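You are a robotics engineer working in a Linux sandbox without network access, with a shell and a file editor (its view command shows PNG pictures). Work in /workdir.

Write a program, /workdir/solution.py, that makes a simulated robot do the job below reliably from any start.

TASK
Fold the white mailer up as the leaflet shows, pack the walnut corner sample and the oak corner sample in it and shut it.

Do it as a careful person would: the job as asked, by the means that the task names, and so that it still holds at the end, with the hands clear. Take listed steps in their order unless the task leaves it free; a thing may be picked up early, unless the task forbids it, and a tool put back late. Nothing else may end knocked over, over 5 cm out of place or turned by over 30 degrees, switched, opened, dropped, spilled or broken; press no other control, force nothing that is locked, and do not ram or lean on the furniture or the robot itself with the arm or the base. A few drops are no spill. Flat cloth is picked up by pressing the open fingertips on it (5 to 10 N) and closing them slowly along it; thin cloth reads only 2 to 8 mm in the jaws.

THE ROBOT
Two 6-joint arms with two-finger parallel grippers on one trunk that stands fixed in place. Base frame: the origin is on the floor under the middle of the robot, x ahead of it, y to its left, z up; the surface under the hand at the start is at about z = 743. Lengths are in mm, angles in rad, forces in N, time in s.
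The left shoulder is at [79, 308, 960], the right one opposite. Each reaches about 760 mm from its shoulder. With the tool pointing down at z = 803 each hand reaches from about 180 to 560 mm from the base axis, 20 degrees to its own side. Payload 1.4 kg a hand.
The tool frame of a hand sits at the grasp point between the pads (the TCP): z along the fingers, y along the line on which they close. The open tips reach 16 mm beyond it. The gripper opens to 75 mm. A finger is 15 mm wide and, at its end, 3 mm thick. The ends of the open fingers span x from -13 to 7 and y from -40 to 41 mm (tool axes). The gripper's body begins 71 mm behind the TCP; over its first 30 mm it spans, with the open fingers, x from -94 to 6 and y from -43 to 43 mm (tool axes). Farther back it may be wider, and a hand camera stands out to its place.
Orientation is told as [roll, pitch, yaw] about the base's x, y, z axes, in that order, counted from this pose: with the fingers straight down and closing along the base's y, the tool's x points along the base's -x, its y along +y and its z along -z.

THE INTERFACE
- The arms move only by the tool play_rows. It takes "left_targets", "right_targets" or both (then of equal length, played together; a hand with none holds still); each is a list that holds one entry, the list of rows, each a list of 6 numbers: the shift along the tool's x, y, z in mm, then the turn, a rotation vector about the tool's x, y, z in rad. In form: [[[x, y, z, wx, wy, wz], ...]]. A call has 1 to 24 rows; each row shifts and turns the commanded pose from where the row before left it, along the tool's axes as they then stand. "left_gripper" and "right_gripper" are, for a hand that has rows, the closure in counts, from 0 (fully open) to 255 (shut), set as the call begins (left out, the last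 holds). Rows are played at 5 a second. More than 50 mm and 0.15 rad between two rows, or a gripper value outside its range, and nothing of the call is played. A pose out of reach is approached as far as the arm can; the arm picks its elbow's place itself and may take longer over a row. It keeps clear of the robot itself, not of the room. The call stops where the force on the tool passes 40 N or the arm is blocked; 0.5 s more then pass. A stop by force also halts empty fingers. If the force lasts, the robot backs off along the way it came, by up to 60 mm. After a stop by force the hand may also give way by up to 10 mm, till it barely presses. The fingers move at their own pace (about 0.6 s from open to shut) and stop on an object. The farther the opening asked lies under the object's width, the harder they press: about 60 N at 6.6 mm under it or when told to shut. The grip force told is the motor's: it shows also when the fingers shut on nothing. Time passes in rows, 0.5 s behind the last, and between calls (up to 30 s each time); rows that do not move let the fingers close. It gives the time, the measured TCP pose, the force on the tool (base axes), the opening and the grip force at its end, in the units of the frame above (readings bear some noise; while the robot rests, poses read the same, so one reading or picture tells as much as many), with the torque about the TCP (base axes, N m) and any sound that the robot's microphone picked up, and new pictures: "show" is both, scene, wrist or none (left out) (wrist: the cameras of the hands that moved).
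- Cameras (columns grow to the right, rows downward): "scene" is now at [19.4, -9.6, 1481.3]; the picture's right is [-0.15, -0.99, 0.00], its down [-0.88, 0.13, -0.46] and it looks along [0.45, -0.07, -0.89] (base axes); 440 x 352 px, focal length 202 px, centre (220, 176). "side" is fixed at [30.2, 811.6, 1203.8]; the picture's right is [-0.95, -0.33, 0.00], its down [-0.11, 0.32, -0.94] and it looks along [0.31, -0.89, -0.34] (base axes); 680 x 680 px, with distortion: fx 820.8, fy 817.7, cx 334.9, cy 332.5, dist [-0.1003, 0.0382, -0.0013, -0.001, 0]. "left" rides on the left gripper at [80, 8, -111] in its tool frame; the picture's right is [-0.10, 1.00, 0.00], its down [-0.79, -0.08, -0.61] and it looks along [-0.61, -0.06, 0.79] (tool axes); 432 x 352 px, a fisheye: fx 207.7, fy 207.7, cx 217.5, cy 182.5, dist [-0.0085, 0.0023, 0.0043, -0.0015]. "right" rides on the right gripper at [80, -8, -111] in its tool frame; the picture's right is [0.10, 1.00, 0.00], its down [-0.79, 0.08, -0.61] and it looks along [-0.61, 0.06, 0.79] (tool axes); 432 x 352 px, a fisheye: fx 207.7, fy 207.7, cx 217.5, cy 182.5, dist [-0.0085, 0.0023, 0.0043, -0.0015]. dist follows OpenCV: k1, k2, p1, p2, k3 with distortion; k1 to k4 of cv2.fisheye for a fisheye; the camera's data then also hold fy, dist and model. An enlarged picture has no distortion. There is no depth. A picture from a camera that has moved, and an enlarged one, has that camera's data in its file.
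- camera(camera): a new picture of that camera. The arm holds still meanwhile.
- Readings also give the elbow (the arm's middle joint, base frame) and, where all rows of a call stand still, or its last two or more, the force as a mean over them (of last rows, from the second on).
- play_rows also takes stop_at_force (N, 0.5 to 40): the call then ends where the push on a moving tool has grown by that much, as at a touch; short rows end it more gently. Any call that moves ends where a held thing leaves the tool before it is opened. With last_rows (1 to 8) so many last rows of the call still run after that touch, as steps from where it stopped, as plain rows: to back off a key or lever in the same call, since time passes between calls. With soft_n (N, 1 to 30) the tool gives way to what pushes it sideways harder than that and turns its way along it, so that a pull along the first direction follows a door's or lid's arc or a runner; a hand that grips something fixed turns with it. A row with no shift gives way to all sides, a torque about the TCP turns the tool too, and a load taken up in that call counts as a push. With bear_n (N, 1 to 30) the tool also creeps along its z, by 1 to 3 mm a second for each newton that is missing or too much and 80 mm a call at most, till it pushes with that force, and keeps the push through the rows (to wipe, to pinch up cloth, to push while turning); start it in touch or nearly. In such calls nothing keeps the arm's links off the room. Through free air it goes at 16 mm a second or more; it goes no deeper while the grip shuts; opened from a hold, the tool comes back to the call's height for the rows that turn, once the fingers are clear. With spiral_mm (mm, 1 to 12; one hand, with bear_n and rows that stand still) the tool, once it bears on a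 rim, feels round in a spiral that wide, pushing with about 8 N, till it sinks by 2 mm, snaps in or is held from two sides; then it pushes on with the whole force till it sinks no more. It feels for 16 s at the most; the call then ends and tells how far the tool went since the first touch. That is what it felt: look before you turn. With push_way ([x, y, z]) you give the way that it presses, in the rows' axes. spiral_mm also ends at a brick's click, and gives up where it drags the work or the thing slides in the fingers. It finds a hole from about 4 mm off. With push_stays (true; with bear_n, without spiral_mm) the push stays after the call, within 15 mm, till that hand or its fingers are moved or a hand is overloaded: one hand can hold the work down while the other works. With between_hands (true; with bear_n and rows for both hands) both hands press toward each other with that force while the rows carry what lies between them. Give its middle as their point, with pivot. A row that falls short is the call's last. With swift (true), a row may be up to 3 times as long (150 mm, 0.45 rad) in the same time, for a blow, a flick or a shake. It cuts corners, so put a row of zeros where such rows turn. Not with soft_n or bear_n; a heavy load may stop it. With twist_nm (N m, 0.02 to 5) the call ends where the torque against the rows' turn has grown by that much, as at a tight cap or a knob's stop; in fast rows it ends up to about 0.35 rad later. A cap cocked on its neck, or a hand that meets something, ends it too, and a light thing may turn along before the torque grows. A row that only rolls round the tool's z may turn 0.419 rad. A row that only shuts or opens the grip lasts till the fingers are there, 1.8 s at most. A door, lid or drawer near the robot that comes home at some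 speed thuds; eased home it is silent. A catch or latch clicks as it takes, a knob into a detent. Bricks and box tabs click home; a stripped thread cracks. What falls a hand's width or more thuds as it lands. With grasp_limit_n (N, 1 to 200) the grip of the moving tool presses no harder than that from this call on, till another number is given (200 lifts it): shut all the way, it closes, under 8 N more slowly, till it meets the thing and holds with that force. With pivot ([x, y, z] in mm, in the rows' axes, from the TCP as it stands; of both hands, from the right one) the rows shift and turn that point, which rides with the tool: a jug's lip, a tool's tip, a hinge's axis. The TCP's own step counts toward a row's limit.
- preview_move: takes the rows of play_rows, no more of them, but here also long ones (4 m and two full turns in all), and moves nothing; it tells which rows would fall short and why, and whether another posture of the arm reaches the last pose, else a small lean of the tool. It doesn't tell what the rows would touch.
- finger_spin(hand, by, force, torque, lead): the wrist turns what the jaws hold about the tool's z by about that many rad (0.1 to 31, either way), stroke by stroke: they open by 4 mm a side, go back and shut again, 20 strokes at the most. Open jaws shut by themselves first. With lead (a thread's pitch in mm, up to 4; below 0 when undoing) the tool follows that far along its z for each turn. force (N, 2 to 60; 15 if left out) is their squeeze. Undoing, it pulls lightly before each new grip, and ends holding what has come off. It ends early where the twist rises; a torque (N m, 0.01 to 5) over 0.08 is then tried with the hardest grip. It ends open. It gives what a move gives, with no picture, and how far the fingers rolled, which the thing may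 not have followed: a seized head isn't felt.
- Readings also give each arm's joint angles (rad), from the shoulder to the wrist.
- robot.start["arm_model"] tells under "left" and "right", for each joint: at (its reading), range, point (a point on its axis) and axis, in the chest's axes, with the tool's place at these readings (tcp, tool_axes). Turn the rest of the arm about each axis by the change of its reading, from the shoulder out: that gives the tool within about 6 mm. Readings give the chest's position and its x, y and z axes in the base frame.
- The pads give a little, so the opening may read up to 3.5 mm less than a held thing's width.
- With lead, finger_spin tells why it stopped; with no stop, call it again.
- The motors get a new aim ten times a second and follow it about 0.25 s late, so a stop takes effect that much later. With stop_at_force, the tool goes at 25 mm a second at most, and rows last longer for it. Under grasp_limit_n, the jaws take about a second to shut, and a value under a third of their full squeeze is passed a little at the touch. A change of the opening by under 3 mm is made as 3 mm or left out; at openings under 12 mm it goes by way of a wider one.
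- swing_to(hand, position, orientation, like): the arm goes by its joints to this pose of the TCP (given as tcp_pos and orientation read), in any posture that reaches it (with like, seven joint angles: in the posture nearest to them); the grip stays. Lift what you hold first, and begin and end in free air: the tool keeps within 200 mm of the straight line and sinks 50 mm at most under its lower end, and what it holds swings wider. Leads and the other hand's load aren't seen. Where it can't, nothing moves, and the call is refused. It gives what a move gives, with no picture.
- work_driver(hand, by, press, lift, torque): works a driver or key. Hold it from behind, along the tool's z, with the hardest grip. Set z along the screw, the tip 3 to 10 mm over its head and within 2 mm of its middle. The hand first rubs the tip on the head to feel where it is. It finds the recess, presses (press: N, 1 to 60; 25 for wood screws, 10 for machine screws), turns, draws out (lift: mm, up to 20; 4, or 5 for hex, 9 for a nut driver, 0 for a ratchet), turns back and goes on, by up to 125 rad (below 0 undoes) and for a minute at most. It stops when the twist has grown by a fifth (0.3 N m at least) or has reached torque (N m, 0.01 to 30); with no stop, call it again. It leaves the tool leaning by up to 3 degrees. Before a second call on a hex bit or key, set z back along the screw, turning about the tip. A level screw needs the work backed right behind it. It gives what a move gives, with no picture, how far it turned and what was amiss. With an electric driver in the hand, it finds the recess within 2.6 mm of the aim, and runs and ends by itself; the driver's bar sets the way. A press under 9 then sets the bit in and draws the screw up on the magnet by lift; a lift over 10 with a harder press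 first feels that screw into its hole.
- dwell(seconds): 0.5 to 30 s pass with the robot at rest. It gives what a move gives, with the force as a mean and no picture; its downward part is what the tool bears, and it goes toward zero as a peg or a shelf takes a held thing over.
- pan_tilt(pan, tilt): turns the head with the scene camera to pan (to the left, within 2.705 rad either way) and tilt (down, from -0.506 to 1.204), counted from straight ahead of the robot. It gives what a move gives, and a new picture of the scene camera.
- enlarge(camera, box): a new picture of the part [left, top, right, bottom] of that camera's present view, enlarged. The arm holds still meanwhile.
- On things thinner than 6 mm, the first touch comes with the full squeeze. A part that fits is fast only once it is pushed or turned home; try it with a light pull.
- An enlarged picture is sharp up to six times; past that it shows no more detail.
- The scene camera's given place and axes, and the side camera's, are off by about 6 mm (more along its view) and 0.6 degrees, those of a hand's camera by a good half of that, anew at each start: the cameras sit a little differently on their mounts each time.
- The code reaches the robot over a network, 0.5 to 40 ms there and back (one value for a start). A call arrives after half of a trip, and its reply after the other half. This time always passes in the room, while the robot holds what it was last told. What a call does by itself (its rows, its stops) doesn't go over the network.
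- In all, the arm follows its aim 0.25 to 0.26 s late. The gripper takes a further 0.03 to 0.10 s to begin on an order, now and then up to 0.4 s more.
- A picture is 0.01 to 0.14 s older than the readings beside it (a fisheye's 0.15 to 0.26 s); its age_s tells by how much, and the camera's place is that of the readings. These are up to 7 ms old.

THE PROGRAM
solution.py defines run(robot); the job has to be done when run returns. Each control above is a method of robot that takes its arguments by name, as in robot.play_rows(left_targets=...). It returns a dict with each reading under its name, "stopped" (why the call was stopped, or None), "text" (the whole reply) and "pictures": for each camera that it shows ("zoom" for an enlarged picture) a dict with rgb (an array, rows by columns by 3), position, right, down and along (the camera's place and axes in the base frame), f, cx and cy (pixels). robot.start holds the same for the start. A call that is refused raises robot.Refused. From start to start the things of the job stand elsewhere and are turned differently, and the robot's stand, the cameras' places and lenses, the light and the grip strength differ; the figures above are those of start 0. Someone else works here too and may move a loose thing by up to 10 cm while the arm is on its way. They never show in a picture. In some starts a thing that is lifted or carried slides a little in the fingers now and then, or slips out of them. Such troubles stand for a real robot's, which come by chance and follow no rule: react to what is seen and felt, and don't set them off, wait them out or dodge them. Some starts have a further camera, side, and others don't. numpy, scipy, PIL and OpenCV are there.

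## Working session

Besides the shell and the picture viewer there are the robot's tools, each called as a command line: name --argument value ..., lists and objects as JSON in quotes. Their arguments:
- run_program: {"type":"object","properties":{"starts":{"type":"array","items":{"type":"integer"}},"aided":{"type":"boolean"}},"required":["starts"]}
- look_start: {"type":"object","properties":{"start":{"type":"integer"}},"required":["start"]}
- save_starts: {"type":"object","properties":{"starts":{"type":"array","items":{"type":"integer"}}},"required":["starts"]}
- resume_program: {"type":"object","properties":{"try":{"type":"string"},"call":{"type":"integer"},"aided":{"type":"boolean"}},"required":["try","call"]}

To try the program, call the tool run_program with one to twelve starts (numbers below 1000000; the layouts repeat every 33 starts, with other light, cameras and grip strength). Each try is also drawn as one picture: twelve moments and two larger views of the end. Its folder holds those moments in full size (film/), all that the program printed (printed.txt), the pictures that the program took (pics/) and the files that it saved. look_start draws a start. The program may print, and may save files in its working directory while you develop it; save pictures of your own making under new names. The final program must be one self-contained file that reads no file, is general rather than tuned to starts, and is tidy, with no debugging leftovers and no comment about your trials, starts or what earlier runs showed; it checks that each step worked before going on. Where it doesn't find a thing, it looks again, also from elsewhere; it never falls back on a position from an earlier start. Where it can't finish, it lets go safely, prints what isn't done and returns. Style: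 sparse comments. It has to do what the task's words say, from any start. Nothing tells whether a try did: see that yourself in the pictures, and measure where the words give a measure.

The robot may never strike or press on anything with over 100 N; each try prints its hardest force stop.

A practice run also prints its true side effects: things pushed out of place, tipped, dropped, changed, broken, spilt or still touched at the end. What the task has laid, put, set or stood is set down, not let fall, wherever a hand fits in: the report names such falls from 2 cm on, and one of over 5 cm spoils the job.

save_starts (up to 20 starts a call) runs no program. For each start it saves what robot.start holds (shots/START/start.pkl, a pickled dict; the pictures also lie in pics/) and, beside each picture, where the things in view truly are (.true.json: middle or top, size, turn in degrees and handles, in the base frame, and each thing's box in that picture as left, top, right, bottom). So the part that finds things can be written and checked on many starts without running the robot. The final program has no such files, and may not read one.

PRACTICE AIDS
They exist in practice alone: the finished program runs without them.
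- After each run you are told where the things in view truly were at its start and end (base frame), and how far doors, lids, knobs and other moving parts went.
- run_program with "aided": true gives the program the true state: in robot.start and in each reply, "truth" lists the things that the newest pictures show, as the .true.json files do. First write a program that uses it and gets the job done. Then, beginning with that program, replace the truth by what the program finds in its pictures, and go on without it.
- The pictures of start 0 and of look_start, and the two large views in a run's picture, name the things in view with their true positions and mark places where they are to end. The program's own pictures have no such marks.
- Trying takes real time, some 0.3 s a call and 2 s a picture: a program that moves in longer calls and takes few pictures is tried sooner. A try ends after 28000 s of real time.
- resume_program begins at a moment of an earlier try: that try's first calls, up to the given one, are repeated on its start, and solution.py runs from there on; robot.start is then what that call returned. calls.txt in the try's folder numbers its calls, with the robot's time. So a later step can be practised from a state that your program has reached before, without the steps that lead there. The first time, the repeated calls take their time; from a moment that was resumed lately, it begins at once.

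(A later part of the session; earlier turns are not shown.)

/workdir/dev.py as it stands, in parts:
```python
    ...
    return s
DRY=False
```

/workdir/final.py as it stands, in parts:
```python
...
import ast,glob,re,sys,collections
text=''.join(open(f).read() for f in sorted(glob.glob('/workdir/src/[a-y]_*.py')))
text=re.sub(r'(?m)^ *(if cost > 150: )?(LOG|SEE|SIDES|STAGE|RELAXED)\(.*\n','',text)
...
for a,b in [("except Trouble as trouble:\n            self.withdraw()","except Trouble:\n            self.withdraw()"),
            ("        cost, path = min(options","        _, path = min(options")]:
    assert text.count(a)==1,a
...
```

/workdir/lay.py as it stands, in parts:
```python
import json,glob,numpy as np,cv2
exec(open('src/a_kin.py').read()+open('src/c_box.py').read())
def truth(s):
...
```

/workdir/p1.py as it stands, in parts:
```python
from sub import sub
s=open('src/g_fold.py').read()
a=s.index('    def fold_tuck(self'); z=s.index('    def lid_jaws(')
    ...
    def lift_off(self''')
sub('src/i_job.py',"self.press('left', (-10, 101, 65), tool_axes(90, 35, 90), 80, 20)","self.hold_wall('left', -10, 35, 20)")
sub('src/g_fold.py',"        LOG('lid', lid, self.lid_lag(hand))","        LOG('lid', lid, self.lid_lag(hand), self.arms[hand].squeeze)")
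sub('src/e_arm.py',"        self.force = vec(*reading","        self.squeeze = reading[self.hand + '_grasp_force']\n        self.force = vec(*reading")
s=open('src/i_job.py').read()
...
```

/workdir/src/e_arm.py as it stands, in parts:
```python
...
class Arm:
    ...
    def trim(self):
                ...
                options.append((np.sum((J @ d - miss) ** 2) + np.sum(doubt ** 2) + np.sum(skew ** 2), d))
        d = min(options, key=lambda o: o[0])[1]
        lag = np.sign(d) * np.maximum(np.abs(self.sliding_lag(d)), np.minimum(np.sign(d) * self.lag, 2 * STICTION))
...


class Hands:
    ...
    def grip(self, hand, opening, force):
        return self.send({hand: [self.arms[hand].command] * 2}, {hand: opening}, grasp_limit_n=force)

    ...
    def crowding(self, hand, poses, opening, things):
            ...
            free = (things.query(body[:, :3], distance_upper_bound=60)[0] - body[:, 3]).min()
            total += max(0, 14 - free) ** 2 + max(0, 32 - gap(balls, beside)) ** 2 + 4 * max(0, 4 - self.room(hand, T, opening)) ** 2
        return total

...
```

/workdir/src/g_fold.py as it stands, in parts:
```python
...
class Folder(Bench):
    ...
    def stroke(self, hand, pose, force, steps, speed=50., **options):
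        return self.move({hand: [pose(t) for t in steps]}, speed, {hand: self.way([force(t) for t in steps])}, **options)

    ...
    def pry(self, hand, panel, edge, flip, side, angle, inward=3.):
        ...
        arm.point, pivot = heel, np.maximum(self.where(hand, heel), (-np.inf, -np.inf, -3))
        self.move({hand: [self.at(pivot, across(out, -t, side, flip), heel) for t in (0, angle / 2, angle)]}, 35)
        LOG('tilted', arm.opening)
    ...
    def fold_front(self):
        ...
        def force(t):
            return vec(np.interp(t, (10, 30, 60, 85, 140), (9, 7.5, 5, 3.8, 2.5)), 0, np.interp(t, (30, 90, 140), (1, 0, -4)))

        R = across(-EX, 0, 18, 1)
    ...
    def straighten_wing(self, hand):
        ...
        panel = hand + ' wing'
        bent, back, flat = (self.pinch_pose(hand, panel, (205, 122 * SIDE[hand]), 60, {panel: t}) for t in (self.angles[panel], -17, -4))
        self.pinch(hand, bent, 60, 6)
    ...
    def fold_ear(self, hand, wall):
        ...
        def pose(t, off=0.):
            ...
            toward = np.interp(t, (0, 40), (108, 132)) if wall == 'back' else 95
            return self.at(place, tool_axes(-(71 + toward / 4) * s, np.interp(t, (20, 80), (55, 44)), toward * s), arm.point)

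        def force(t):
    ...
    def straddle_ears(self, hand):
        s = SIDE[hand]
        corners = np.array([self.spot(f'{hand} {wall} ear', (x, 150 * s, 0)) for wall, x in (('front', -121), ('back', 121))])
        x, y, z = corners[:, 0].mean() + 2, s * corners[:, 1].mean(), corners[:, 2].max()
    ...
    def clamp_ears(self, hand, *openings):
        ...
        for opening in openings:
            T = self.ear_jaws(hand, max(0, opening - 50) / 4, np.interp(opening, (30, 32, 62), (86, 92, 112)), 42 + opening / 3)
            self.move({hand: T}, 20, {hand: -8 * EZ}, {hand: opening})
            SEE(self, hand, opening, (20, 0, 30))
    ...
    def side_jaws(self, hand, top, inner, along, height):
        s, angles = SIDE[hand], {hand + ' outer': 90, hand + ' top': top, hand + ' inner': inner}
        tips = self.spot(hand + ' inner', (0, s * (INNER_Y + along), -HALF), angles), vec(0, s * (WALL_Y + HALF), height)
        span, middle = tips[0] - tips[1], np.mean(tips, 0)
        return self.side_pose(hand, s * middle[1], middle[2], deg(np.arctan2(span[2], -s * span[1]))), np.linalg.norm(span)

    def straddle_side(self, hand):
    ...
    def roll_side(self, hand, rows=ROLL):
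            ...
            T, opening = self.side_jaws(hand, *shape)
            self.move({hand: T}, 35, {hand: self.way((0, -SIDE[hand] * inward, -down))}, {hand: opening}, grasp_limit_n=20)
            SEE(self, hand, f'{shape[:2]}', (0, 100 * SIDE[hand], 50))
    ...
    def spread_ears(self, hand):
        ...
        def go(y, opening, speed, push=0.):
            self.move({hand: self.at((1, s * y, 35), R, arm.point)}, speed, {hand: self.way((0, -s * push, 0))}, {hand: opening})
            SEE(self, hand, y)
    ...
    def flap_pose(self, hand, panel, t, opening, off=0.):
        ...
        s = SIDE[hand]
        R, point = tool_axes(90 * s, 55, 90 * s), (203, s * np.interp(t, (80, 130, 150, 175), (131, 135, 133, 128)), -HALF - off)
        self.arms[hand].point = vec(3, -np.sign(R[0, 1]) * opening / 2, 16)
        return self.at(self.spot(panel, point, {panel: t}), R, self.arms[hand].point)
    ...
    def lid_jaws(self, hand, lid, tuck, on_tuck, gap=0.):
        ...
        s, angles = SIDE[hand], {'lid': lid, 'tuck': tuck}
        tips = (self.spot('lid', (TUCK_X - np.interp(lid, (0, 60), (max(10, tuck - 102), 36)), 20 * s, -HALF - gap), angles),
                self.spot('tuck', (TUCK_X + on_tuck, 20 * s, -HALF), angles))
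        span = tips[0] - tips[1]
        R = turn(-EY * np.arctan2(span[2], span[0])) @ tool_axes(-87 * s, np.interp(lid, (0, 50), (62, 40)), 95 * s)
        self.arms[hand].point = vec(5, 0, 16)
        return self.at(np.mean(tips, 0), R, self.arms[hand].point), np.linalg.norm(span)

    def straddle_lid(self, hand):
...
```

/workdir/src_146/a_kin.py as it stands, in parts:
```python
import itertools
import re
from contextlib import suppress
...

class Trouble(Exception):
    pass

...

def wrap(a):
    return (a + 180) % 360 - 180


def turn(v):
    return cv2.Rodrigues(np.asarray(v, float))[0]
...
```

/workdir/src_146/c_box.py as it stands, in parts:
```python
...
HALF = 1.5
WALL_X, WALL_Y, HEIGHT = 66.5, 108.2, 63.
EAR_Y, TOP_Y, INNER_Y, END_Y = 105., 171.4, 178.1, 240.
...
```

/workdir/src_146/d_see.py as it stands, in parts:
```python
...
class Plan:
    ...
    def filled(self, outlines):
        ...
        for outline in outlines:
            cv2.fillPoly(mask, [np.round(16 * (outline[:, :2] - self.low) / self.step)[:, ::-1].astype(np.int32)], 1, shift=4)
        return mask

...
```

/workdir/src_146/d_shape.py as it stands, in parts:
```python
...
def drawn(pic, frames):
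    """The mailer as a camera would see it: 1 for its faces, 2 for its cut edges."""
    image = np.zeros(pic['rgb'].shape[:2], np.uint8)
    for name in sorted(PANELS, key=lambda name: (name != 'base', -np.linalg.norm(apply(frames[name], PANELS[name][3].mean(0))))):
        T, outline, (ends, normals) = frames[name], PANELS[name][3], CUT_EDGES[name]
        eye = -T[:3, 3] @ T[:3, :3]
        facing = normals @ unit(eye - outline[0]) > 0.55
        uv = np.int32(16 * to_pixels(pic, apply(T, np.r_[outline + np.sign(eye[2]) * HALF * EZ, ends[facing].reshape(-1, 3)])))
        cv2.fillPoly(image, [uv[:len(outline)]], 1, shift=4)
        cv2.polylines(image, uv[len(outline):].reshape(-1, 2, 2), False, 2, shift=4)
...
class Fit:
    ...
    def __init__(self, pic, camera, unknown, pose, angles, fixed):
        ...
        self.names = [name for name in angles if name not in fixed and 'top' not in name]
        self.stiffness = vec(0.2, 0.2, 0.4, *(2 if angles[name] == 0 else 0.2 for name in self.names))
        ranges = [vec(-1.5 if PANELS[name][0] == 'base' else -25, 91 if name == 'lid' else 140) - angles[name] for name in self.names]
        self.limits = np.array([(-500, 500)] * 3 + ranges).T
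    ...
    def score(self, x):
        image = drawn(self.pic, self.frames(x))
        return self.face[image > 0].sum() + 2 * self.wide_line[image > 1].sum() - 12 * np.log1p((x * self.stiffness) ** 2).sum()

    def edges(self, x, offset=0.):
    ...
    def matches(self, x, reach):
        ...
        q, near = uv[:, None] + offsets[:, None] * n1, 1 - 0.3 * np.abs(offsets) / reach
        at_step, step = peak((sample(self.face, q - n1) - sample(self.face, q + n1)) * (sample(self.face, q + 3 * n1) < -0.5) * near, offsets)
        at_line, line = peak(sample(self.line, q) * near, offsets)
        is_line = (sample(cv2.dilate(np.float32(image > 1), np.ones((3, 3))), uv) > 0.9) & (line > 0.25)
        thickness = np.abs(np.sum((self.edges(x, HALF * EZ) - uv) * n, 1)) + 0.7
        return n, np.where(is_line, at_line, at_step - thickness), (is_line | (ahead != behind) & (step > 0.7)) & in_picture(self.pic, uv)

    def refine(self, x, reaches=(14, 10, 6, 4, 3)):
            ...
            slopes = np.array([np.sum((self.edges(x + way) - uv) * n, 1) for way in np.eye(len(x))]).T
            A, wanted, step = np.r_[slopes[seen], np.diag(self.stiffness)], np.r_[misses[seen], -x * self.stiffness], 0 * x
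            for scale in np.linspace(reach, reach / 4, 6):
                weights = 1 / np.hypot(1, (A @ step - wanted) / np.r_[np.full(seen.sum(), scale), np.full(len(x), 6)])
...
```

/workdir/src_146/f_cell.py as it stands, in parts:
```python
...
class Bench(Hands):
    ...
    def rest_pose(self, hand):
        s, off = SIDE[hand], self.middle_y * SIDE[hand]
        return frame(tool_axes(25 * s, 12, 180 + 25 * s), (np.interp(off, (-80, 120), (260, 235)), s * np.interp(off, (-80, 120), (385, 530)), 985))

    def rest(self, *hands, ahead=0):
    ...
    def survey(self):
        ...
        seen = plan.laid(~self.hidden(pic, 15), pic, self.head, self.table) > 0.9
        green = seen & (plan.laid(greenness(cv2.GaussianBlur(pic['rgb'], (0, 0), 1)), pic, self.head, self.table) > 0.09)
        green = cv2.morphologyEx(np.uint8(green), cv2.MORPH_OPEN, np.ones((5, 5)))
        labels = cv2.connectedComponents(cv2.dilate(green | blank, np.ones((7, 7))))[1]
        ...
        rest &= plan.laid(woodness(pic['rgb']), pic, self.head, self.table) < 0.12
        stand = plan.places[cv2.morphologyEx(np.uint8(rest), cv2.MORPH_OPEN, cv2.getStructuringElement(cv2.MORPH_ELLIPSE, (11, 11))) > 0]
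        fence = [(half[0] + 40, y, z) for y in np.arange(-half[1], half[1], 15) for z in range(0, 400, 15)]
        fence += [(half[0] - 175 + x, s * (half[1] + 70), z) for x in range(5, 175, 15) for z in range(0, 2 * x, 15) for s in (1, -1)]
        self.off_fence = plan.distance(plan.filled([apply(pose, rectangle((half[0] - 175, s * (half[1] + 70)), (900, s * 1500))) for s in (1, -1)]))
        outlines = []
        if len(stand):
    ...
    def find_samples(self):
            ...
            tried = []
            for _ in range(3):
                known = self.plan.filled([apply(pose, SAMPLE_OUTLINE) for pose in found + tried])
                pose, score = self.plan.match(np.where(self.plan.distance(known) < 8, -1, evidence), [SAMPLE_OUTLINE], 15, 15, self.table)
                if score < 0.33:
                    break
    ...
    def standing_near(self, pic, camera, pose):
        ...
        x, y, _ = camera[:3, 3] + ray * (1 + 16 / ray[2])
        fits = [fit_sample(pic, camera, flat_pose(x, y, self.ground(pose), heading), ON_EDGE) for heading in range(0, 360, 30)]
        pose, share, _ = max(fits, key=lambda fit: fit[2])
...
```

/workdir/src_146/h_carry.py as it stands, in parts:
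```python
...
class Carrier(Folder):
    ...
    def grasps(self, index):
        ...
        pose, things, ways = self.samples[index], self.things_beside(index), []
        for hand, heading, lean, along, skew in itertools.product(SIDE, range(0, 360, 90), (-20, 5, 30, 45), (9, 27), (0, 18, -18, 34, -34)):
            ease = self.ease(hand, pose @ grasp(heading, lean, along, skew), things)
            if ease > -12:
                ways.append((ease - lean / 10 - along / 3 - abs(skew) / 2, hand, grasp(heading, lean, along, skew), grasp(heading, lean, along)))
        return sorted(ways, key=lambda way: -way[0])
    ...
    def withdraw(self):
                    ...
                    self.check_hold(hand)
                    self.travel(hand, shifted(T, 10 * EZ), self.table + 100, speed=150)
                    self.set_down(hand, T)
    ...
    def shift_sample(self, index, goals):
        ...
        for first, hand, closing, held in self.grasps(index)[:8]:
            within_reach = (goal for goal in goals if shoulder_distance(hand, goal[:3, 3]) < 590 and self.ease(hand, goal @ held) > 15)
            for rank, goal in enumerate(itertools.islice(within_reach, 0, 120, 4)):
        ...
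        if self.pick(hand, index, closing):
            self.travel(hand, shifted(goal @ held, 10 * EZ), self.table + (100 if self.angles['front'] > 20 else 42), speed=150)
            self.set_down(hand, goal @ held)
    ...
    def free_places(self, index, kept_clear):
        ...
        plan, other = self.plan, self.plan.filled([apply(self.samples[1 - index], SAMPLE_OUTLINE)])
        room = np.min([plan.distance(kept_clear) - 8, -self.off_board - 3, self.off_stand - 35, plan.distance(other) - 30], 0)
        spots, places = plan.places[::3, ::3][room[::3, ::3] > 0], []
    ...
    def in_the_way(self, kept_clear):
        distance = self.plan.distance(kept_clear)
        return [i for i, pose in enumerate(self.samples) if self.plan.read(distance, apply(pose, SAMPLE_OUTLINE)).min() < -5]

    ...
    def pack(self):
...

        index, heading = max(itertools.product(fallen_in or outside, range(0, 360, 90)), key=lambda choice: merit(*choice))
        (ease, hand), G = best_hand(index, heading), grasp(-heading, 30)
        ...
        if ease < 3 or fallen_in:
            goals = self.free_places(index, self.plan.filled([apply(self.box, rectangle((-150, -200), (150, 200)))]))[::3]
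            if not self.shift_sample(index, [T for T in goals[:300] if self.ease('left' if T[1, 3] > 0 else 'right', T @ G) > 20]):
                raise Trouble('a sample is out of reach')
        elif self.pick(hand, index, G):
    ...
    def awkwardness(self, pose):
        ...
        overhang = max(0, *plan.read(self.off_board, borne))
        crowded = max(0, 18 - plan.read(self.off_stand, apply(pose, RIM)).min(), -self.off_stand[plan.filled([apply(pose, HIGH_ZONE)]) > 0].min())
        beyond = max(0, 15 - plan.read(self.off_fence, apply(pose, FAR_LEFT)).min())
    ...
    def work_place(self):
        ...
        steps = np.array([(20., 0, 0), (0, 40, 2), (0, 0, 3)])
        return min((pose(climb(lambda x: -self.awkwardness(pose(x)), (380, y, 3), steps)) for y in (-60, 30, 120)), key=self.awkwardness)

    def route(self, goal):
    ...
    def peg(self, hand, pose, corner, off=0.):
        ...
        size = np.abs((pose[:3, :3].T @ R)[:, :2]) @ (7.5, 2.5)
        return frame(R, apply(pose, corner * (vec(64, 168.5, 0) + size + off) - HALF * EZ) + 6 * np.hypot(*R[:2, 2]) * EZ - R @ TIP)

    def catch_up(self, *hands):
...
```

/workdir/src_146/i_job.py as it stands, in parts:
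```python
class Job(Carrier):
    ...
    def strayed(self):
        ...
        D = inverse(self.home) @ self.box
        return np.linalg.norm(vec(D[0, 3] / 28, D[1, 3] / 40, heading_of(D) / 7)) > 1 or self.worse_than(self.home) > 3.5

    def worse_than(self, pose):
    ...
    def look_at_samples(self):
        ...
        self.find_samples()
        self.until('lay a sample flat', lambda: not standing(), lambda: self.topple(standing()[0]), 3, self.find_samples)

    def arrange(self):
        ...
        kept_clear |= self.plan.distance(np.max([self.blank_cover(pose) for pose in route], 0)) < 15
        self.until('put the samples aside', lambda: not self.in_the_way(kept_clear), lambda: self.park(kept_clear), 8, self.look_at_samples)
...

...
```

```bash
cd /workdir && cat > /tmp/wrap.py <<'EOF'
import glob,sys
sys.path.insert(0,'/workdir')
from sub import sub
def brk(key,mark):
    hits=[(f,l) for f in glob.glob('src/*.py') for l in open(f).read().split('\n') if key in l and len(l)>120]
    assert len(hits)==1,(key,len(hits))
    f,l=hits[0]; i=l.rindex(mark); st=[]
    for k,c in enumerate(l[:i]):
        if c in '([{': st.append(k)
        if c in ')]}': st.pop()
    new=l[:i].rstrip()+'\n'+' '*(st[-1]+1)+l[i:]
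    assert max(map(len,new.split('\n')))<=120,new
    sub(f,l,new)
for k,m in [("ranges = [vec(-1.5","for name in self.names"),("fence += [(half[0] - 175 + x","for x in range(5"),
 ("fits = [fit_sample(pic","for heading in"),("bent, back, flat = (","for t in ("),("corners = np.array([self.spot(f'{hand} {wall}","for wall, x in"),
 ("within_reach = (goal","if shoulder_distance"),("room = np.min([plan.distance(kept_clear)","plan.distance(other)"),
 ("return [i for i, pose in enumerate(self.samples) if self.plan","if self.plan.read"),
 ("self.until('lay a sample flat'","3, self.find_samples"),("self.until('put the samples aside'","8, self.look_at"),("self.until('slide the mailer within","8, self.find_blank"),
 ("self.until(f'fold the {hand} wing'","lambda: self.turn_wing"),("ways.append((ease - lean","grasp(heading, lean, along, skew)"),
 ("self.move({hand: T}, 35, {hand: self.way","grasp_limit_n"),("self.move({hand: self.at((1, s * y, 35)","{hand: self.way((0"),
 ("self.travel(hand, shifted(goal @ held, 10","speed=150"),("index, heading = max(itertools","key=lambda"),("crowded = max(0, 18","-self.off_stand[plan"),
 ("pose, score = self.plan.match(np.where","[SAMPLE_OUTLINE], 15")]: brk(k,m)
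S='src/d_see.py'
sub(S,"""            cv2.fillPoly(mask, [np.round(16 * (outline[:, :2] - self.low) / self.step)[:, ::-1].astype(np.int32)], 1, shift=4)
""","""            corners = np.round(16 * (outline[:, :2] - self.low) / self.step)
            cv2.fillPoly(mask, [corners[:, ::-1].astype(np.int32)], 1, shift=4)
""")
S='src/d_shape.py'
sub(S,"""    image = np.zeros(pic['rgb'].shape[:2], np.uint8)
    for name in sorted(PANELS, key=lambda name: (name != 'base', -np.linalg.norm(apply(frames[name], PANELS[name][3].mean(0))))):
""","""    def nearness(name):
        return name != 'base', -np.linalg.norm(apply(frames[name], PANELS[name][3].mean(0)))

    image = np.zeros(pic['rgb'].shape[:2], np.uint8)
    for name in sorted(PANELS, key=nearness):
""")
sub(S,"""        uv = np.int32(16 * to_pixels(pic, apply(T, np.r_[outline + np.sign(eye[2]) * HALF * EZ, ends[facing].reshape(-1, 3)])))
""","""        points = np.r_[outline + np.sign(eye[2]) * HALF * EZ, ends[facing].reshape(-1, 3)]
        uv = np.int32(16 * to_pixels(pic, apply(T, points)))
""")
sub(S,"""        image = drawn(self.pic, self.frames(x))
        return self.face[image > 0].sum() + 2 * self.wide_line[image > 1].sum() - 12 * np.log1p((x * self.stiffness) ** 2).sum()
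""","""        image, strain = drawn(self.pic, self.frames(x)), np.log1p((x * self.stiffness) ** 2).sum()
        return self.face[image > 0].sum() + 2 * self.wide_line[image > 1].sum() - 12 * strain
""")
sub(S,"""        at_step, step = peak((sample(self.face, q - n1) - sample(self.face, q + n1)) * (sample(self.face, q + 3 * n1) < -0.5) * near, offsets)
""","""        within, without, beyond = (sample(self.face, q + d * n1) for d in (-1, 1, 3))
        at_step, step = peak((within - without) * (beyond < -0.5) * near, offsets)
""")
sub(S,"""        return n, np.where(is_line, at_line, at_step - thickness), (is_line | (ahead != behind) & (step > 0.7)) & in_picture(self.pic, uv)
""","""        seen = (is_line | (ahead != behind) & (step > 0.7)) & in_picture(self.pic, uv)
        return n, np.where(is_line, at_line, at_step - thickness), seen
""")
sub(S,"""            A, wanted, step = np.r_[slopes[seen], np.diag(self.stiffness)], np.r_[misses[seen], -x * self.stiffness], 0 * x
""","""            A, wanted = np.r_[slopes[seen], np.diag(self.stiffness)], np.r_[misses[seen], -x * self.stiffness]
            step = 0 * x
""")
S='src/e_arm.py'
sub(S,"""            total += max(0, 14 - free) ** 2 + max(0, 32 - gap(balls, beside)) ** 2 + 4 * max(0, 4 - self.room(hand, T, opening)) ** 2
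""","""            room = self.room(hand, T, opening)
            total += max(0, 14 - free) ** 2 + max(0, 32 - gap(balls, beside)) ** 2 + 4 * max(0, 4 - room) ** 2
""")
S='src/f_cell.py'
sub(S,"""        return frame(tool_axes(25 * s, 12, 180 + 25 * s), (np.interp(off, (-80, 120), (260, 235)), s * np.interp(off, (-80, 120), (385, 530)), 985))
""","""        x, y = (np.interp(off, (-80, 120), ends) for ends in ((260, 235), (385, 530)))
        return frame(tool_axes(25 * s, 12, 180 + 25 * s), (x, s * y, 985))
""")
sub(S,"""        green = seen & (plan.laid(greenness(cv2.GaussianBlur(pic['rgb'], (0, 0), 1)), pic, self.head, self.table) > 0.09)
        green = cv2.morphologyEx(np.uint8(green), cv2""","""        green = plan.laid(greenness(cv2.GaussianBlur(pic['rgb'], (0, 0), 1)), pic, self.head, self.table) > 0.09
        green = cv2.morphologyEx(np.uint8(seen & green), cv2""")
sub(S,"""        stand = plan.places[cv2.morphologyEx(np.uint8(rest), cv2.MORPH_OPEN, cv2.getStructuringElement(cv2.MORPH_ELLIPSE, (11, 11))) > 0]
""","""        disc = cv2.getStructuringElement(cv2.MORPH_ELLIPSE, (11, 11))
        stand = plan.places[cv2.morphologyEx(np.uint8(rest), cv2.MORPH_OPEN, disc) > 0]
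""")
sub(S,"""        self.off_fence = plan.distance(plan.filled([apply(pose, rectangle((half[0] - 175, s * (half[1] + 70)), (900, s * 1500))) for s in (1, -1)]))
""","""        beside = [apply(pose, rectangle((half[0] - 175, s * (half[1] + 70)), (900, s * 1500))) for s in (1, -1)]
        self.off_fence = plan.distance(plan.filled(beside))
""")
S='src/g_fold.py'
sub(S,"""        return self.move({hand: [pose(t) for t in steps]}, speed""","""        self.move({hand: [pose(t) for t in steps]}, speed""")
sub(S,"""            return vec(np.interp(t, (10, 30, 60, 85, 140), (9, 7.5, 5, 3.8, 2.5)), 0, np.interp(t, (30, 90, 140), (1, 0, -4)))
""","""            ahead = np.interp(t, (10, 30, 60, 85, 140), (9, 7.5, 5, 3.8, 2.5))
            return vec(ahead, 0, np.interp(t, (30, 90, 140), (1, 0, -4)))
""")
sub(S,"""            return self.at(place, tool_axes(-(71 + toward / 4) * s, np.interp(t, (20, 80), (55, 44)), toward * s), arm.point)
""","""            R = tool_axes(-(71 + toward / 4) * s, np.interp(t, (20, 80), (55, 44)), toward * s)
            return self.at(place, R, arm.point)
""")
sub(S,"""            T = self.ear_jaws(hand, max(0, opening - 50) / 4, np.interp(opening, (30, 32, 62), (86, 92, 112)), 42 + opening / 3)
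""","""            y = np.interp(opening, (30, 32, 62), (86, 92, 112))
            T = self.ear_jaws(hand, max(0, opening - 50) / 4, y, 42 + opening / 3)
""")
sub(S,"""        tips = self.spot(hand + ' inner', (0, s * (INNER_Y + along), -HALF), angles), vec(0, s * (WALL_Y + HALF), height)
        span, middle = tips[0] - tips[1], np.mean(tips, 0)
        return self.side_pose(hand, s * middle[1], middle[2], deg(np.arctan2(span[2], -s * span[1]))), np.linalg.norm(span)
""","""        tips = (self.spot(hand + ' inner', (0, s * (INNER_Y + along), -HALF), angles),
                vec(0, s * (WALL_Y + HALF), height))
        between, middle = tips[0] - tips[1], np.mean(tips, 0)
        lean = deg(np.arctan2(between[2], -s * between[1]))
        return self.side_pose(hand, s * middle[1], middle[2], lean), np.linalg.norm(between)
""")
sub(S,"""        R, point = tool_axes(90 * s, 55, 90 * s), (203, s * np.interp(t, (80, 130, 150, 175), (131, 135, 133, 128)), -HALF - off)
""","""        R = tool_axes(90 * s, 55, 90 * s)
        point = (203, s * np.interp(t, (80, 130, 150, 175), (131, 135, 133, 128)), -HALF - off)
""")
sub(S,"""        tips = (self.spot('lid', (TUCK_X - np.interp(lid, (0, 60), (max(10, tuck - 102), 36)), 20 * s, -HALF - gap), angles),
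                self.spot('tuck', (TUCK_X + on_tuck, 20 * s, -HALF), angles))
        span = tips[0] - tips[1]
        R = turn(-EY * np.arctan2(span[2], span[0])) @ tool_axes(-87 * s, np.interp(lid, (0, 50), (62, 40)), 95 * s)
        self.arms[hand].point = vec(5, 0, 16)
        return self.at(np.mean(tips, 0), R, self.arms[hand].point), np.linalg.norm(span)
""","""        on_lid, lean = np.interp(lid, (0, 60), (max(10, tuck - 102), 36)), np.interp(lid, (0, 50), (62, 40))
        tips = (self.spot('lid', (TUCK_X - on_lid, 20 * s, -HALF - gap), angles),
                self.spot('tuck', (TUCK_X + on_tuck, 20 * s, -HALF), angles))
        between = tips[0] - tips[1]
        R = turn(-EY * np.arctan2(between[2], between[0])) @ tool_axes(-87 * s, lean, 95 * s)
        self.arms[hand].point = vec(5, 0, 16)
        return self.at(np.mean(tips, 0), R, self.arms[hand].point), np.linalg.norm(between)
""")
S='src/h_carry.py'
sub(S,"""        for hand, heading, lean, along, skew in itertools.product(SIDE, range(0, 360, 90), (-20, 5, 30, 45), (9, 27), (0, 18, -18, 34, -34)):
""","""        choices = itertools.product(SIDE, range(0, 360, 90), (-20, 5, 30, 45), (9, 27), (0, 18, -18, 34, -34))
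        for hand, heading, lean, along, skew in choices:
""")
sub(S,"""            goals = self.free_places(index, self.plan.filled([apply(self.box, rectangle((-150, -200), (150, 200)))]))[::3]
            if not self.shift_sample(index, [T for T in goals[:300] if self.ease('left' if T[1, 3] > 0 else 'right', T @ G) > 20]):
""","""            places = self.free_places(index, self.plan.filled([apply(self.box, rectangle((-150, -200), (150, 200)))]))
            goals = [T for T in places[:900:3] if self.ease('left' if T[1, 3] > 0 else 'right', T @ G) > 20]
            if not self.shift_sample(index, goals):
""")
sub(S,"""        return min((pose(climb(lambda x: -self.awkwardness(pose(x)), (380, y, 3), steps)) for y in (-60, 30, 120)), key=self.awkwardness)
""","""        found = [climb(lambda x: -self.awkwardness(pose(x)), (380, y, 3), steps) for y in (-60, 30, 120)]
        return min(map(pose, found), key=self.awkwardness)
""")
sub(S,"""        return frame(R, apply(pose, corner * (vec(64, 168.5, 0) + size + off) - HALF * EZ) + 6 * np.hypot(*R[:2, 2]) * EZ - R @ TIP)
""","""        place = apply(pose, corner * (vec(64, 168.5, 0) + size + off) - HALF * EZ)
        return frame(R, place + 6 * np.hypot(*R[:2, 2]) * EZ - R @ TIP)
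""")
sub(S,"""        for _ in range(3):
            self.move({}, pushes={hand: arm.push + (apply(arm.goal, TIP) - apply(arm.pose, TIP)) * (0.1, 0.1, 0) + EZ / 2
                                  for hand, arm in self.arms.items() if hand in hands})
""","""        def harder(arm):
            return arm.push + (apply(arm.goal, TIP) - apply(arm.pose, TIP)) * (0.1, 0.1, 0) + EZ / 2

        for _ in range(3):
            self.move({}, pushes={hand: harder(self.arms[hand]) for hand in hands})
""")
S='src/i_job.py'
sub(S,"""        return np.linalg.norm(vec(D[0, 3] / 28, D[1, 3] / 40, heading_of(D) / 7)) > 1 or self.worse_than(self.home) > 3.5
""","""        off = vec(D[0, 3] / 28, D[1, 3] / 40, heading_of(D) / 7)
        return np.linalg.norm(off) > 1 or self.worse_than(self.home) > 3.5
""")
sub(S,"""    steps = {'finding the mailer and the samples and bringing them within reach': job.set_up, 'folding the mailer up': job.fold_up,
             'packing the samples': job.fill, 'shutting the mailer': job.shut}""","""    steps = {'finding the mailer and the samples and bringing them within reach': job.set_up,
             'folding the mailer up': job.fold_up, 'packing the samples': job.fill, 'shutting the mailer': job.shut}""")
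sub(S,"except (Trouble, robot.Refused) as trouble:","except (Trouble, robot.Refused, ValueError, IndexError, cv2.error) as trouble:")
sub('src/a_kin.py','''def wrap(a):
    return (a + 180) % 360 - 180


''','')
sub('src/a_kin.py','import itertools\n','''"""Folds the white mailer up, packs the two corner samples in it and shuts it.

Lengths are in mm and forces in N; joint angles are in rad, headings, leans and creases in degrees.
"""
import itertools
''')
sub('src/a_kin.py','''class Trouble(Exception):
    pass''','''class Trouble(Exception):
    """A step did not work."""''')
sub('src/c_box.py','WALL_X, WALL_Y, HEIGHT = 66.5, 108.2, 63.','WALL_X, WALL_Y = 66.5, 108.2')
sub('dev.py','DRY=False','''DRY=False
HEIGHT=63.
def wrap(a): return (a+180)%360-180''')
sub('final.py','''            ("        cost, path''','''            ("        self.force = vec(*reading[self.hand + '_force'])\\n",""),
            ("        cost, path''')
EOF
python3 /tmp/wrap.py && python3 final.py /tmp/after.py && cp e_full.py e.py && ./go.sh && timeout 500 python3 t4.py '[23]' 2>&1 | tail -8 | cut -c1-200; grep -n "#" /tmp/after.py | cut -c1-160
```

```text
unused attrs set()
undefined set()
2308 lines; 0 long
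CMD slab 21 left ['run:2579', 'full:2559', 'fold_up:2290', 'until:2076', 'attempt:2061', 'lock_left:2246', 'roll_side:1546']
TIGHT ['close_lid:2325', 'pinch_tuck:1650', 'pinch:1458'] left relax [-2. -4.  1.] gap 266 [ 85.  73. 222.]
dry ok
23 10s goal [380 0] 3 0 967; shift L [615 252] [410 -32] 32; shift R [410 -32] [ 315 -455] 39; slide 38 38 [1 1 0]; pack 0 270 R 25; pack 1 90 R -29; shift R [ 455 -456] [ 405 -395] 45; pack 1 90 R 25
67:# Joints: azimuth, shoulder, elbow, wrist pitch, wrist yaw, roll.
163:# The mailer's cutting pattern (mm): x runs from the front wall to the lid, y to the left.
568:# Spread of the base's shift and turn, the joints' zeros, the camera's shift and turn, and the fading shift (mm, mrad).
840:            # Card that only brushes both fingers counts as held, and its leaving ends the call.
1247:# Rolling a side: angles of its two creases, the fingers' places on the inner and outer wall, push inward and down.
1248:# The upper crease is folded first and fully, else the tabs would hang over their slots.
1674:            # A slack lid runs ahead, which shifts the mailer and calls for a tighter hold.
1701:# Around the mailer: where the hands pass low over the board, and where they need room above it.
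```

```bash
cd /workdir && python3 final.py && wc -l solution.py && python3 -c "import ast;ast.parse(open('solution.py').read())" && grep -n "open(\|truth\|LOG\|pickle" solution.py | head; head -60 solution.py
```

```text
unused attrs set()
undefined set()
2308 lines; 0 long
2307 solution.py
901:    def open(self, hand, opening):
952:            self.open(hand, opening)
1081:                    self.open(hand, 75)
1349:        self.open(hand, 75)
1520:        self.open(hand, opening)
1788:        self.open(hand, 38)
2262:        self.open(hand, 40)
"""Folds the white mailer up, packs the two corner samples in it and shuts it.

Lengths are in mm and forces in N; joint angles are in rad, headings, leans and creases in degrees.
"""
import itertools
import re
from contextlib import suppress

import cv2
import numpy as np
from scipy.optimize import least_squares, lsq_linear
from scipy.spatial import cKDTree
from scipy.spatial.transform import Rotation

SIDE = {'left': 1, 'right': -1}
OTHER = {'left': 'right', 'right': 'left'}
EX, EY, EZ = np.eye(3)
DOWN = np.diag([-1., 1., -1.])
rad, deg = np.radians, np.degrees


class Trouble(Exception):
    """A step did not work."""


def vec(*a):
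    return np.array(a, float)


def unit(v):
    return np.asarray(v, float) / np.linalg.norm(v)


def turn(v):
    return cv2.Rodrigues(np.asarray(v, float))[0]


def turn_vector(R):
    return Rotation.from_matrix(R).as_rotvec()


def frame(R=None, p=(0, 0, 0)):
    T = np.eye(4)
    if R is not None:
        T[:3, :3] = R
    T[:3, 3] = p
    return T


def inverse(T):
    return frame(T[:3, :3].T, -T[:3, :3].T @ T[:3, 3])


def apply(T, p):
    return np.asarray(p, float) @ T[:3, :3].T + T[:3, 3]


def about(point, axis, degrees):
    R = turn(np.asarray(axis, float) * rad(degrees))
    return frame(R, point - R @ point)
```

run_program --starts '[103,105,108,110,113,114,115,117,120,122,124,126]' --aided false

```text
start 103: the program ran to its end; ended at 1230 s after 749 calls; force stops 0; side effects: none; picture: runs/147_start103/film.png
truly, at the start (base frame, mm): white mailer middle [352.0, -75.0, 746.0], turned -107.0 degrees; walnut corner sample middle [695.0, 169.0, 755.0], turned -17.0 degrees; white mailer inside top [356.0, -76.0, 748.0], turned -107.0 degrees; oak corner sample middle [309.0, -437.0, 755.0], turned 110.0 degrees; white mailer right wall top middle [300.0, -242.0, 746.0], turned to -0.0 degrees (shut 90.0, open 0.0); white mailer right outer wall middle [311.0, -209.0, 746.0], turned to 0.0 degrees (shut 90.0, open 0.0); white mailer right inner wall middle [290.0, -275.0, 746.0], turned to -0.0 degrees (shut 90.0, open 0.0); white mailer right back ear middle [405.0, -233.0, 746.0], turned to 0.0 degrees (shut 90.0, open 0.0); white mailer right front ear middle [220.0, -175.0, 746.0], turned to -0.0 degrees (shut 90.0, open 0.0); packing work board middle [432.0, -205.0, 740.0], turned -107.0 degrees; white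 mailer back wall middle [446.0, -104.0, 746.0], turned to 0.0 degrees (shut 90.0, open 0.0); white mailer right lid wing middle [504.0, -249.0, 746.0], turned to 0.0 degrees (shut 90.0, open 0.0); white mailer front wall middle [259.0, -46.0, 746.0], turned to 0.0 degrees (shut 90.0, open 0.0); white mailer lid middle [538.0, -133.0, 746.0], turned to -0.0 degrees (shut 90.0, open 0.0); shirt mount middle [521.0, 585.0, 744.0], turned -104.0 degrees; white mailer left outer wall middle [394.0, 58.0, 746.0], turned to 0.0 degrees (shut 90.0, open 0.0)
truly, at the end (base frame, mm): white mailer middle [370.0, -34.0, 746.0], turned -93.0 degrees; walnut corner sample middle [369.0, -51.0, 758.0], turned -3.0 degrees; white mailer inside top [374.0, -34.0, 748.0], turned -93.0 degrees; oak corner sample middle [379.0, -15.0, 758.0], turned 179.0 degrees; mailer leaflet middle [503.0, -546.0, 877.0], turned -107.0 degrees; white mailer left wall top middle [375.0, 71.0, 809.0], turned to 92.5 degrees (shut 90.0, open 0.0); white mailer left front ear middle [338.0, 73.0, 777.0], turned to 89.6 degrees (shut 90.0, open 0.0); white mailer left outer wall middle [375.0, 74.0, 778.0], turned to 89.6 degrees (shut 90.0, open 0.0); white mailer left inner wall middle [375.0, 67.0, 778.0], turned to 86.9 degrees (shut 90.0, open 0.0); white mailer left lid wing middle [375.0, 63.0, 783.0], turned to 89.1 degrees (shut 90.0, open 0.0); white mailer left back ear middle [411.0, 69.0, 776.0], turned to 89.6 degrees (shut 90.0, open 0.0); white mailer right wall top middle [364.0, -139.0, 809.0], turned to 92.7 degrees (shut 90.0, open 0.0); shirt mount middle [521.0, 585.0, 744.0], turned -104.0 degrees; white mailer right front ear middle [327.0, -137.0, 777.0], turned to 89.6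 degrees (shut 90.0, open 0.0); packing work board middle [433.0, -205.0, 740.0], turned -107.0 degrees; white mailer right outer wall middle [364.0, -142.0, 778.0], turned to 89.6 degrees (shut 90.0, open 0.0)
truly, parts that move: white mailer right wall top turns from 90 (shut) to 0 (open) degrees: -0 at the start, -0.4 to 98.4 on the way, 92.7 at the end; white mailer right outer wall turns from 90 (shut) to 0 (open) degrees: 0 at the start, -0.1 to 90.4 on the way, 89.6 at the end; white mailer right inner wall turns from 90 (shut) to 0 (open) degrees: -0 at the start, -0 to 109.6 on the way, 86.7 at the end; white mailer right back ear turns from 90 (shut) to 0 (open) degrees: 0 at the start, -9.5 to 164.7 on the way, 89.6 at the end; white mailer right front ear turns from 90 (shut) to 0 (open) degrees: -0 at the start, -8.2 to 156.6 on the way, 89.6 at the end; white mailer back wall turns from 90 (shut) to 0 (open) degrees: 0 at the start, 0 to 91.2 on the way, 90.7 at the end; white mailer right lid wing turns from 90 (shut) to 0 (open) degrees: 0 at the start, -1.4 to 172 on the way, 89.1 at the end; white mailer front wall turns from 90 (shut) to 0 (open) degrees: 0 at the start, 0 to 138.8 on the way, 89.2 at the end
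The mailer is folded up and shut, with both samples in it.

start 105: the program ran to its end; ended at 1156 s after 688 calls; force stops 0; side effects: none; picture: runs/147_start105/film.png
truly, at the start (base frame, mm): white mailer middle [435.0, 68.0, 741.0], turned -78.0 degrees; walnut corner sample middle [651.0, 472.0, 750.0], turned -16.0 degrees; white mailer inside top [439.0, 69.0, 743.0], turned -78.0 degrees; oak corner sample middle [603.0, -327.0, 750.0], turned -133.0 degrees; shirt mount middle [301.0, 739.0, 739.0], turned -78.0 degrees; white mailer left inner wall middle [392.0, 272.0, 741.0], turned to -0.0 degrees (shut 90.0, open 0.0); white mailer left wall top middle [399.0, 239.0, 741.0], turned to -0.0 degrees (shut 90.0, open 0.0); white mailer right inner wall middle [478.0, -137.0, 741.0], turned to -0.0 degrees (shut 90.0, open 0.0); white mailer left outer wall middle [406.0, 205.0, 741.0], turned to 0.0 degrees (shut 90.0, open 0.0); white mailer left front ear middle [313.0, 180.0, 741.0], turned to -0.0 degrees (shut 90.0, open 0.0); white mailer right wall top middle [471.0, -103.0, 741.0], turned to -0.0 degrees (shut 90.0, open 0.0); white mailer right front ear middle [368.0, -84.0, 741.0], turned to -0.0 degrees (shut 90.0, open 0.0)
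truly, at the end (base frame, mm): white mailer middle [418.0, 54.0, 741.0], turned -88.0 degrees; walnut corner sample middle [419.0, 39.0, 753.0], turned 2.0 degrees; white mailer inside top [422.0, 54.0, 743.0], turned -88.0 degrees; oak corner sample middle [425.0, 75.0, 753.0], turned -178.0 degrees; shirt mount middle [301.0, 739.0, 739.0], turned -78.0 degrees; white mailer left wall top middle [414.0, 159.0, 804.0], turned to 92.7 degrees (shut 90.0, open 0.0); white mailer right wall top middle [422.0, -51.0, 804.0], turned to 90.9 degrees (shut 90.0, open 0.0); white mailer left front ear middle [377.0, 158.0, 772.0], turned to 89.6 degrees (shut 90.0, open 0.0); white mailer right front ear middle [385.0, -52.0, 772.0], turned to 89.6 degrees (shut 90.0, open 0.0); white mailer left outer wall middle [414.0, 162.0, 773.0], turned to 89.6 degrees (shut 90.0, open 0.0); white mailer right outer wall middle [422.0, -55.0, 773.0], turned to 89.6 degrees (shut 90.0, open 0.0); white mailer left inner wall middle [415.0, 155.0, 773.0], turned to 86.6 degrees (shut 90.0, open 0.0); white mailer left lid wing middle [415.0, 151.0, 778.0], turned to 90.6 degrees (shut 90.0, open 0.0); white mailer right inner wall middle [422.0, -47.0, 773.0], turned to 88.4 degrees (shut 90.0, open 0.0); white mailer right lid wing middle [422.0, -43.0, 778.0], turned to 89.1 degrees (shut 90.0, open 0.0)
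truly, parts that move: white mailer left inner wall turns from 90 (shut) to 0 (open) degrees: -0 at the start, -0.1 to 111.1 on the way, 86.6 at the end; white mailer left wall top turns from 90 (shut) to 0 (open) degrees: -0 at the start, -0.1 to 99.3 on the way, 92.7 at the end; white mailer right inner wall turns from 90 (shut) to 0 (open) degrees: -0 at the start, -0 to 109.4 on the way, 88.4 at the end; white mailer left outer wall turns from 90 (shut) to 0 (open) degrees: 0 at the start, -0.1 to 90.6 on the way, 89.6 at the end; white mailer left front ear turns from 90 (shut) to 0 (open) degrees: -0 at the start, -6.8 to 116.6 on the way, 89.6 at the end; white mailer right wall top turns from 90 (shut) to 0 (open) degrees: -0 at the start, -0 to 98.5 on the way, 90.9 at the end; white mailer right front ear turns from 90 (shut) to 0 (open) degrees: -0 at the start, -6.8 to 145.5 on the way, 89.6 at the end; white mailer right outer wall turns from 90 (shut) to 0 (open) degrees: 0 at the start, -0.1 to 90.5 on the way, 89.6 at the end
The mailer is folded up and shut, with both samples in it.

start 108: the program ran to its end; ended at 1159 s after 681 calls; force stops 0; side effects: none; picture: runs/147_start108/film.png
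truly, at the start (base frame, mm): white mailer middle [387.0, -180.0, 748.0], turned -107.0 degrees; walnut corner sample middle [680.0, -23.0, 756.0], turned -30.0 degrees; white mailer inside top [391.0, -181.0, 749.0], turned -107.0 degrees; oak corner sample middle [428.0, -482.0, 756.0], turned 68.0 degrees; shirt mount middle [557.0, 440.0, 745.0], turned -104.0 degrees; white mailer right inner wall middle [326.0, -379.0, 748.0], turned to -0.0 degrees (shut 90.0, open 0.0); white mailer right wall top middle [336.0, -347.0, 748.0], turned to -0.0 degrees (shut 90.0, open 0.0); white mailer right front ear middle [255.0, -280.0, 748.0], turned to -0.0 degrees (shut 90.0, open 0.0); white mailer right outer wall middle [346.0, -313.0, 748.0], turned to 0.0 degrees (shut 90.0, open 0.0); mailer leaflet middle [539.0, -650.0, 879.0], turned -107.0 degrees; white mailer left inner wall middle [449.0, 20.0, 748.0], turned to -0.0 degrees (shut 90.0, open 0.0); white mailer right back ear middle [440.0, -337.0, 748.0], turned to 0.0 degrees (shut 90.0, open 0.0)
truly, at the end (base frame, mm): white mailer middle [426.0, -23.0, 748.0], turned -91.0 degrees; walnut corner sample middle [429.0, -53.0, 759.0], turned 1.0 degrees; white mailer inside top [430.0, -23.0, 749.0], turned -91.0 degrees; oak corner sample middle [431.0, -3.0, 759.0], turned 179.0 degrees; mailer leaflet middle [539.0, -650.0, 879.0], turned -107.0 degrees; shirt mount middle [557.0, 440.0, 745.0], turned -104.0 degrees; white mailer left wall top middle [428.0, 83.0, 811.0], turned to 92.5 degrees (shut 90.0, open 0.0); white mailer left front ear middle [391.0, 83.0, 778.0], turned to 89.6 degrees (shut 90.0, open 0.0); packing work board middle [469.0, -309.0, 742.0], turned -107.0 degrees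; white mailer left outer wall middle [429.0, 86.0, 780.0], turned to 89.6 degrees (shut 90.0, open 0.0); white mailer left inner wall middle [428.0, 79.0, 779.0], turned to 86.9 degrees (shut 90.0, open 0.0); white mailer left lid wing middle [429.0, 74.0, 785.0], turned to 90.2 degrees (shut 90.0, open 0.0); white mailer left back ear middle [465.0, 82.0, 778.0], turned to 89.6 degrees (shut 90.0, open 0.0)
truly, parts that move: white mailer right inner wall turns from 90 (shut) to 0 (open) degrees: -0 at the start, -0.2 to 113.1 on the way, 87 at the end; white mailer right wall top turns from 90 (shut) to 0 (open) degrees: -0 at the start, -1.5 to 99.7 on the way, 92.4 at the end; white mailer right front ear turns from 90 (shut) to 0 (open) degrees: -0 at the start, -5.9 to 162.3 on the way, 89.6 at the end; white mailer right outer wall turns from 90 (shut) to 0 (open) degrees: 0 at the start, -0.1 to 90.5 on the way, 89.6 at the end; white mailer left inner wall turns from 90 (shut) to 0 (open) degrees: -0 at the start, -0 to 113.8 on the way, 86.9 at the end; white mailer right back ear turns from 90 (shut) to 0 (open) degrees: 0 at the start, -9.3 to 162.2 on the way, 89.6 at the end; white mailer right lid wing turns from 90 (shut) to 0 (open) degrees: 0 at the start, 0 to 172 on the way, 91.4 at the end; white mailer left wall top turns from 90 (shut) to 0 (open) degrees: -0 at the start, -0.3 to 99.1 on the way, 92.5 at the end
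The mailer is folded up and shut, with both samples in it.

start 110: the program ran to its end; ended at 1318 s after 818 calls; force stops 1, the hardest at 40 N; side effects: none; picture: runs/147_start110/film.png
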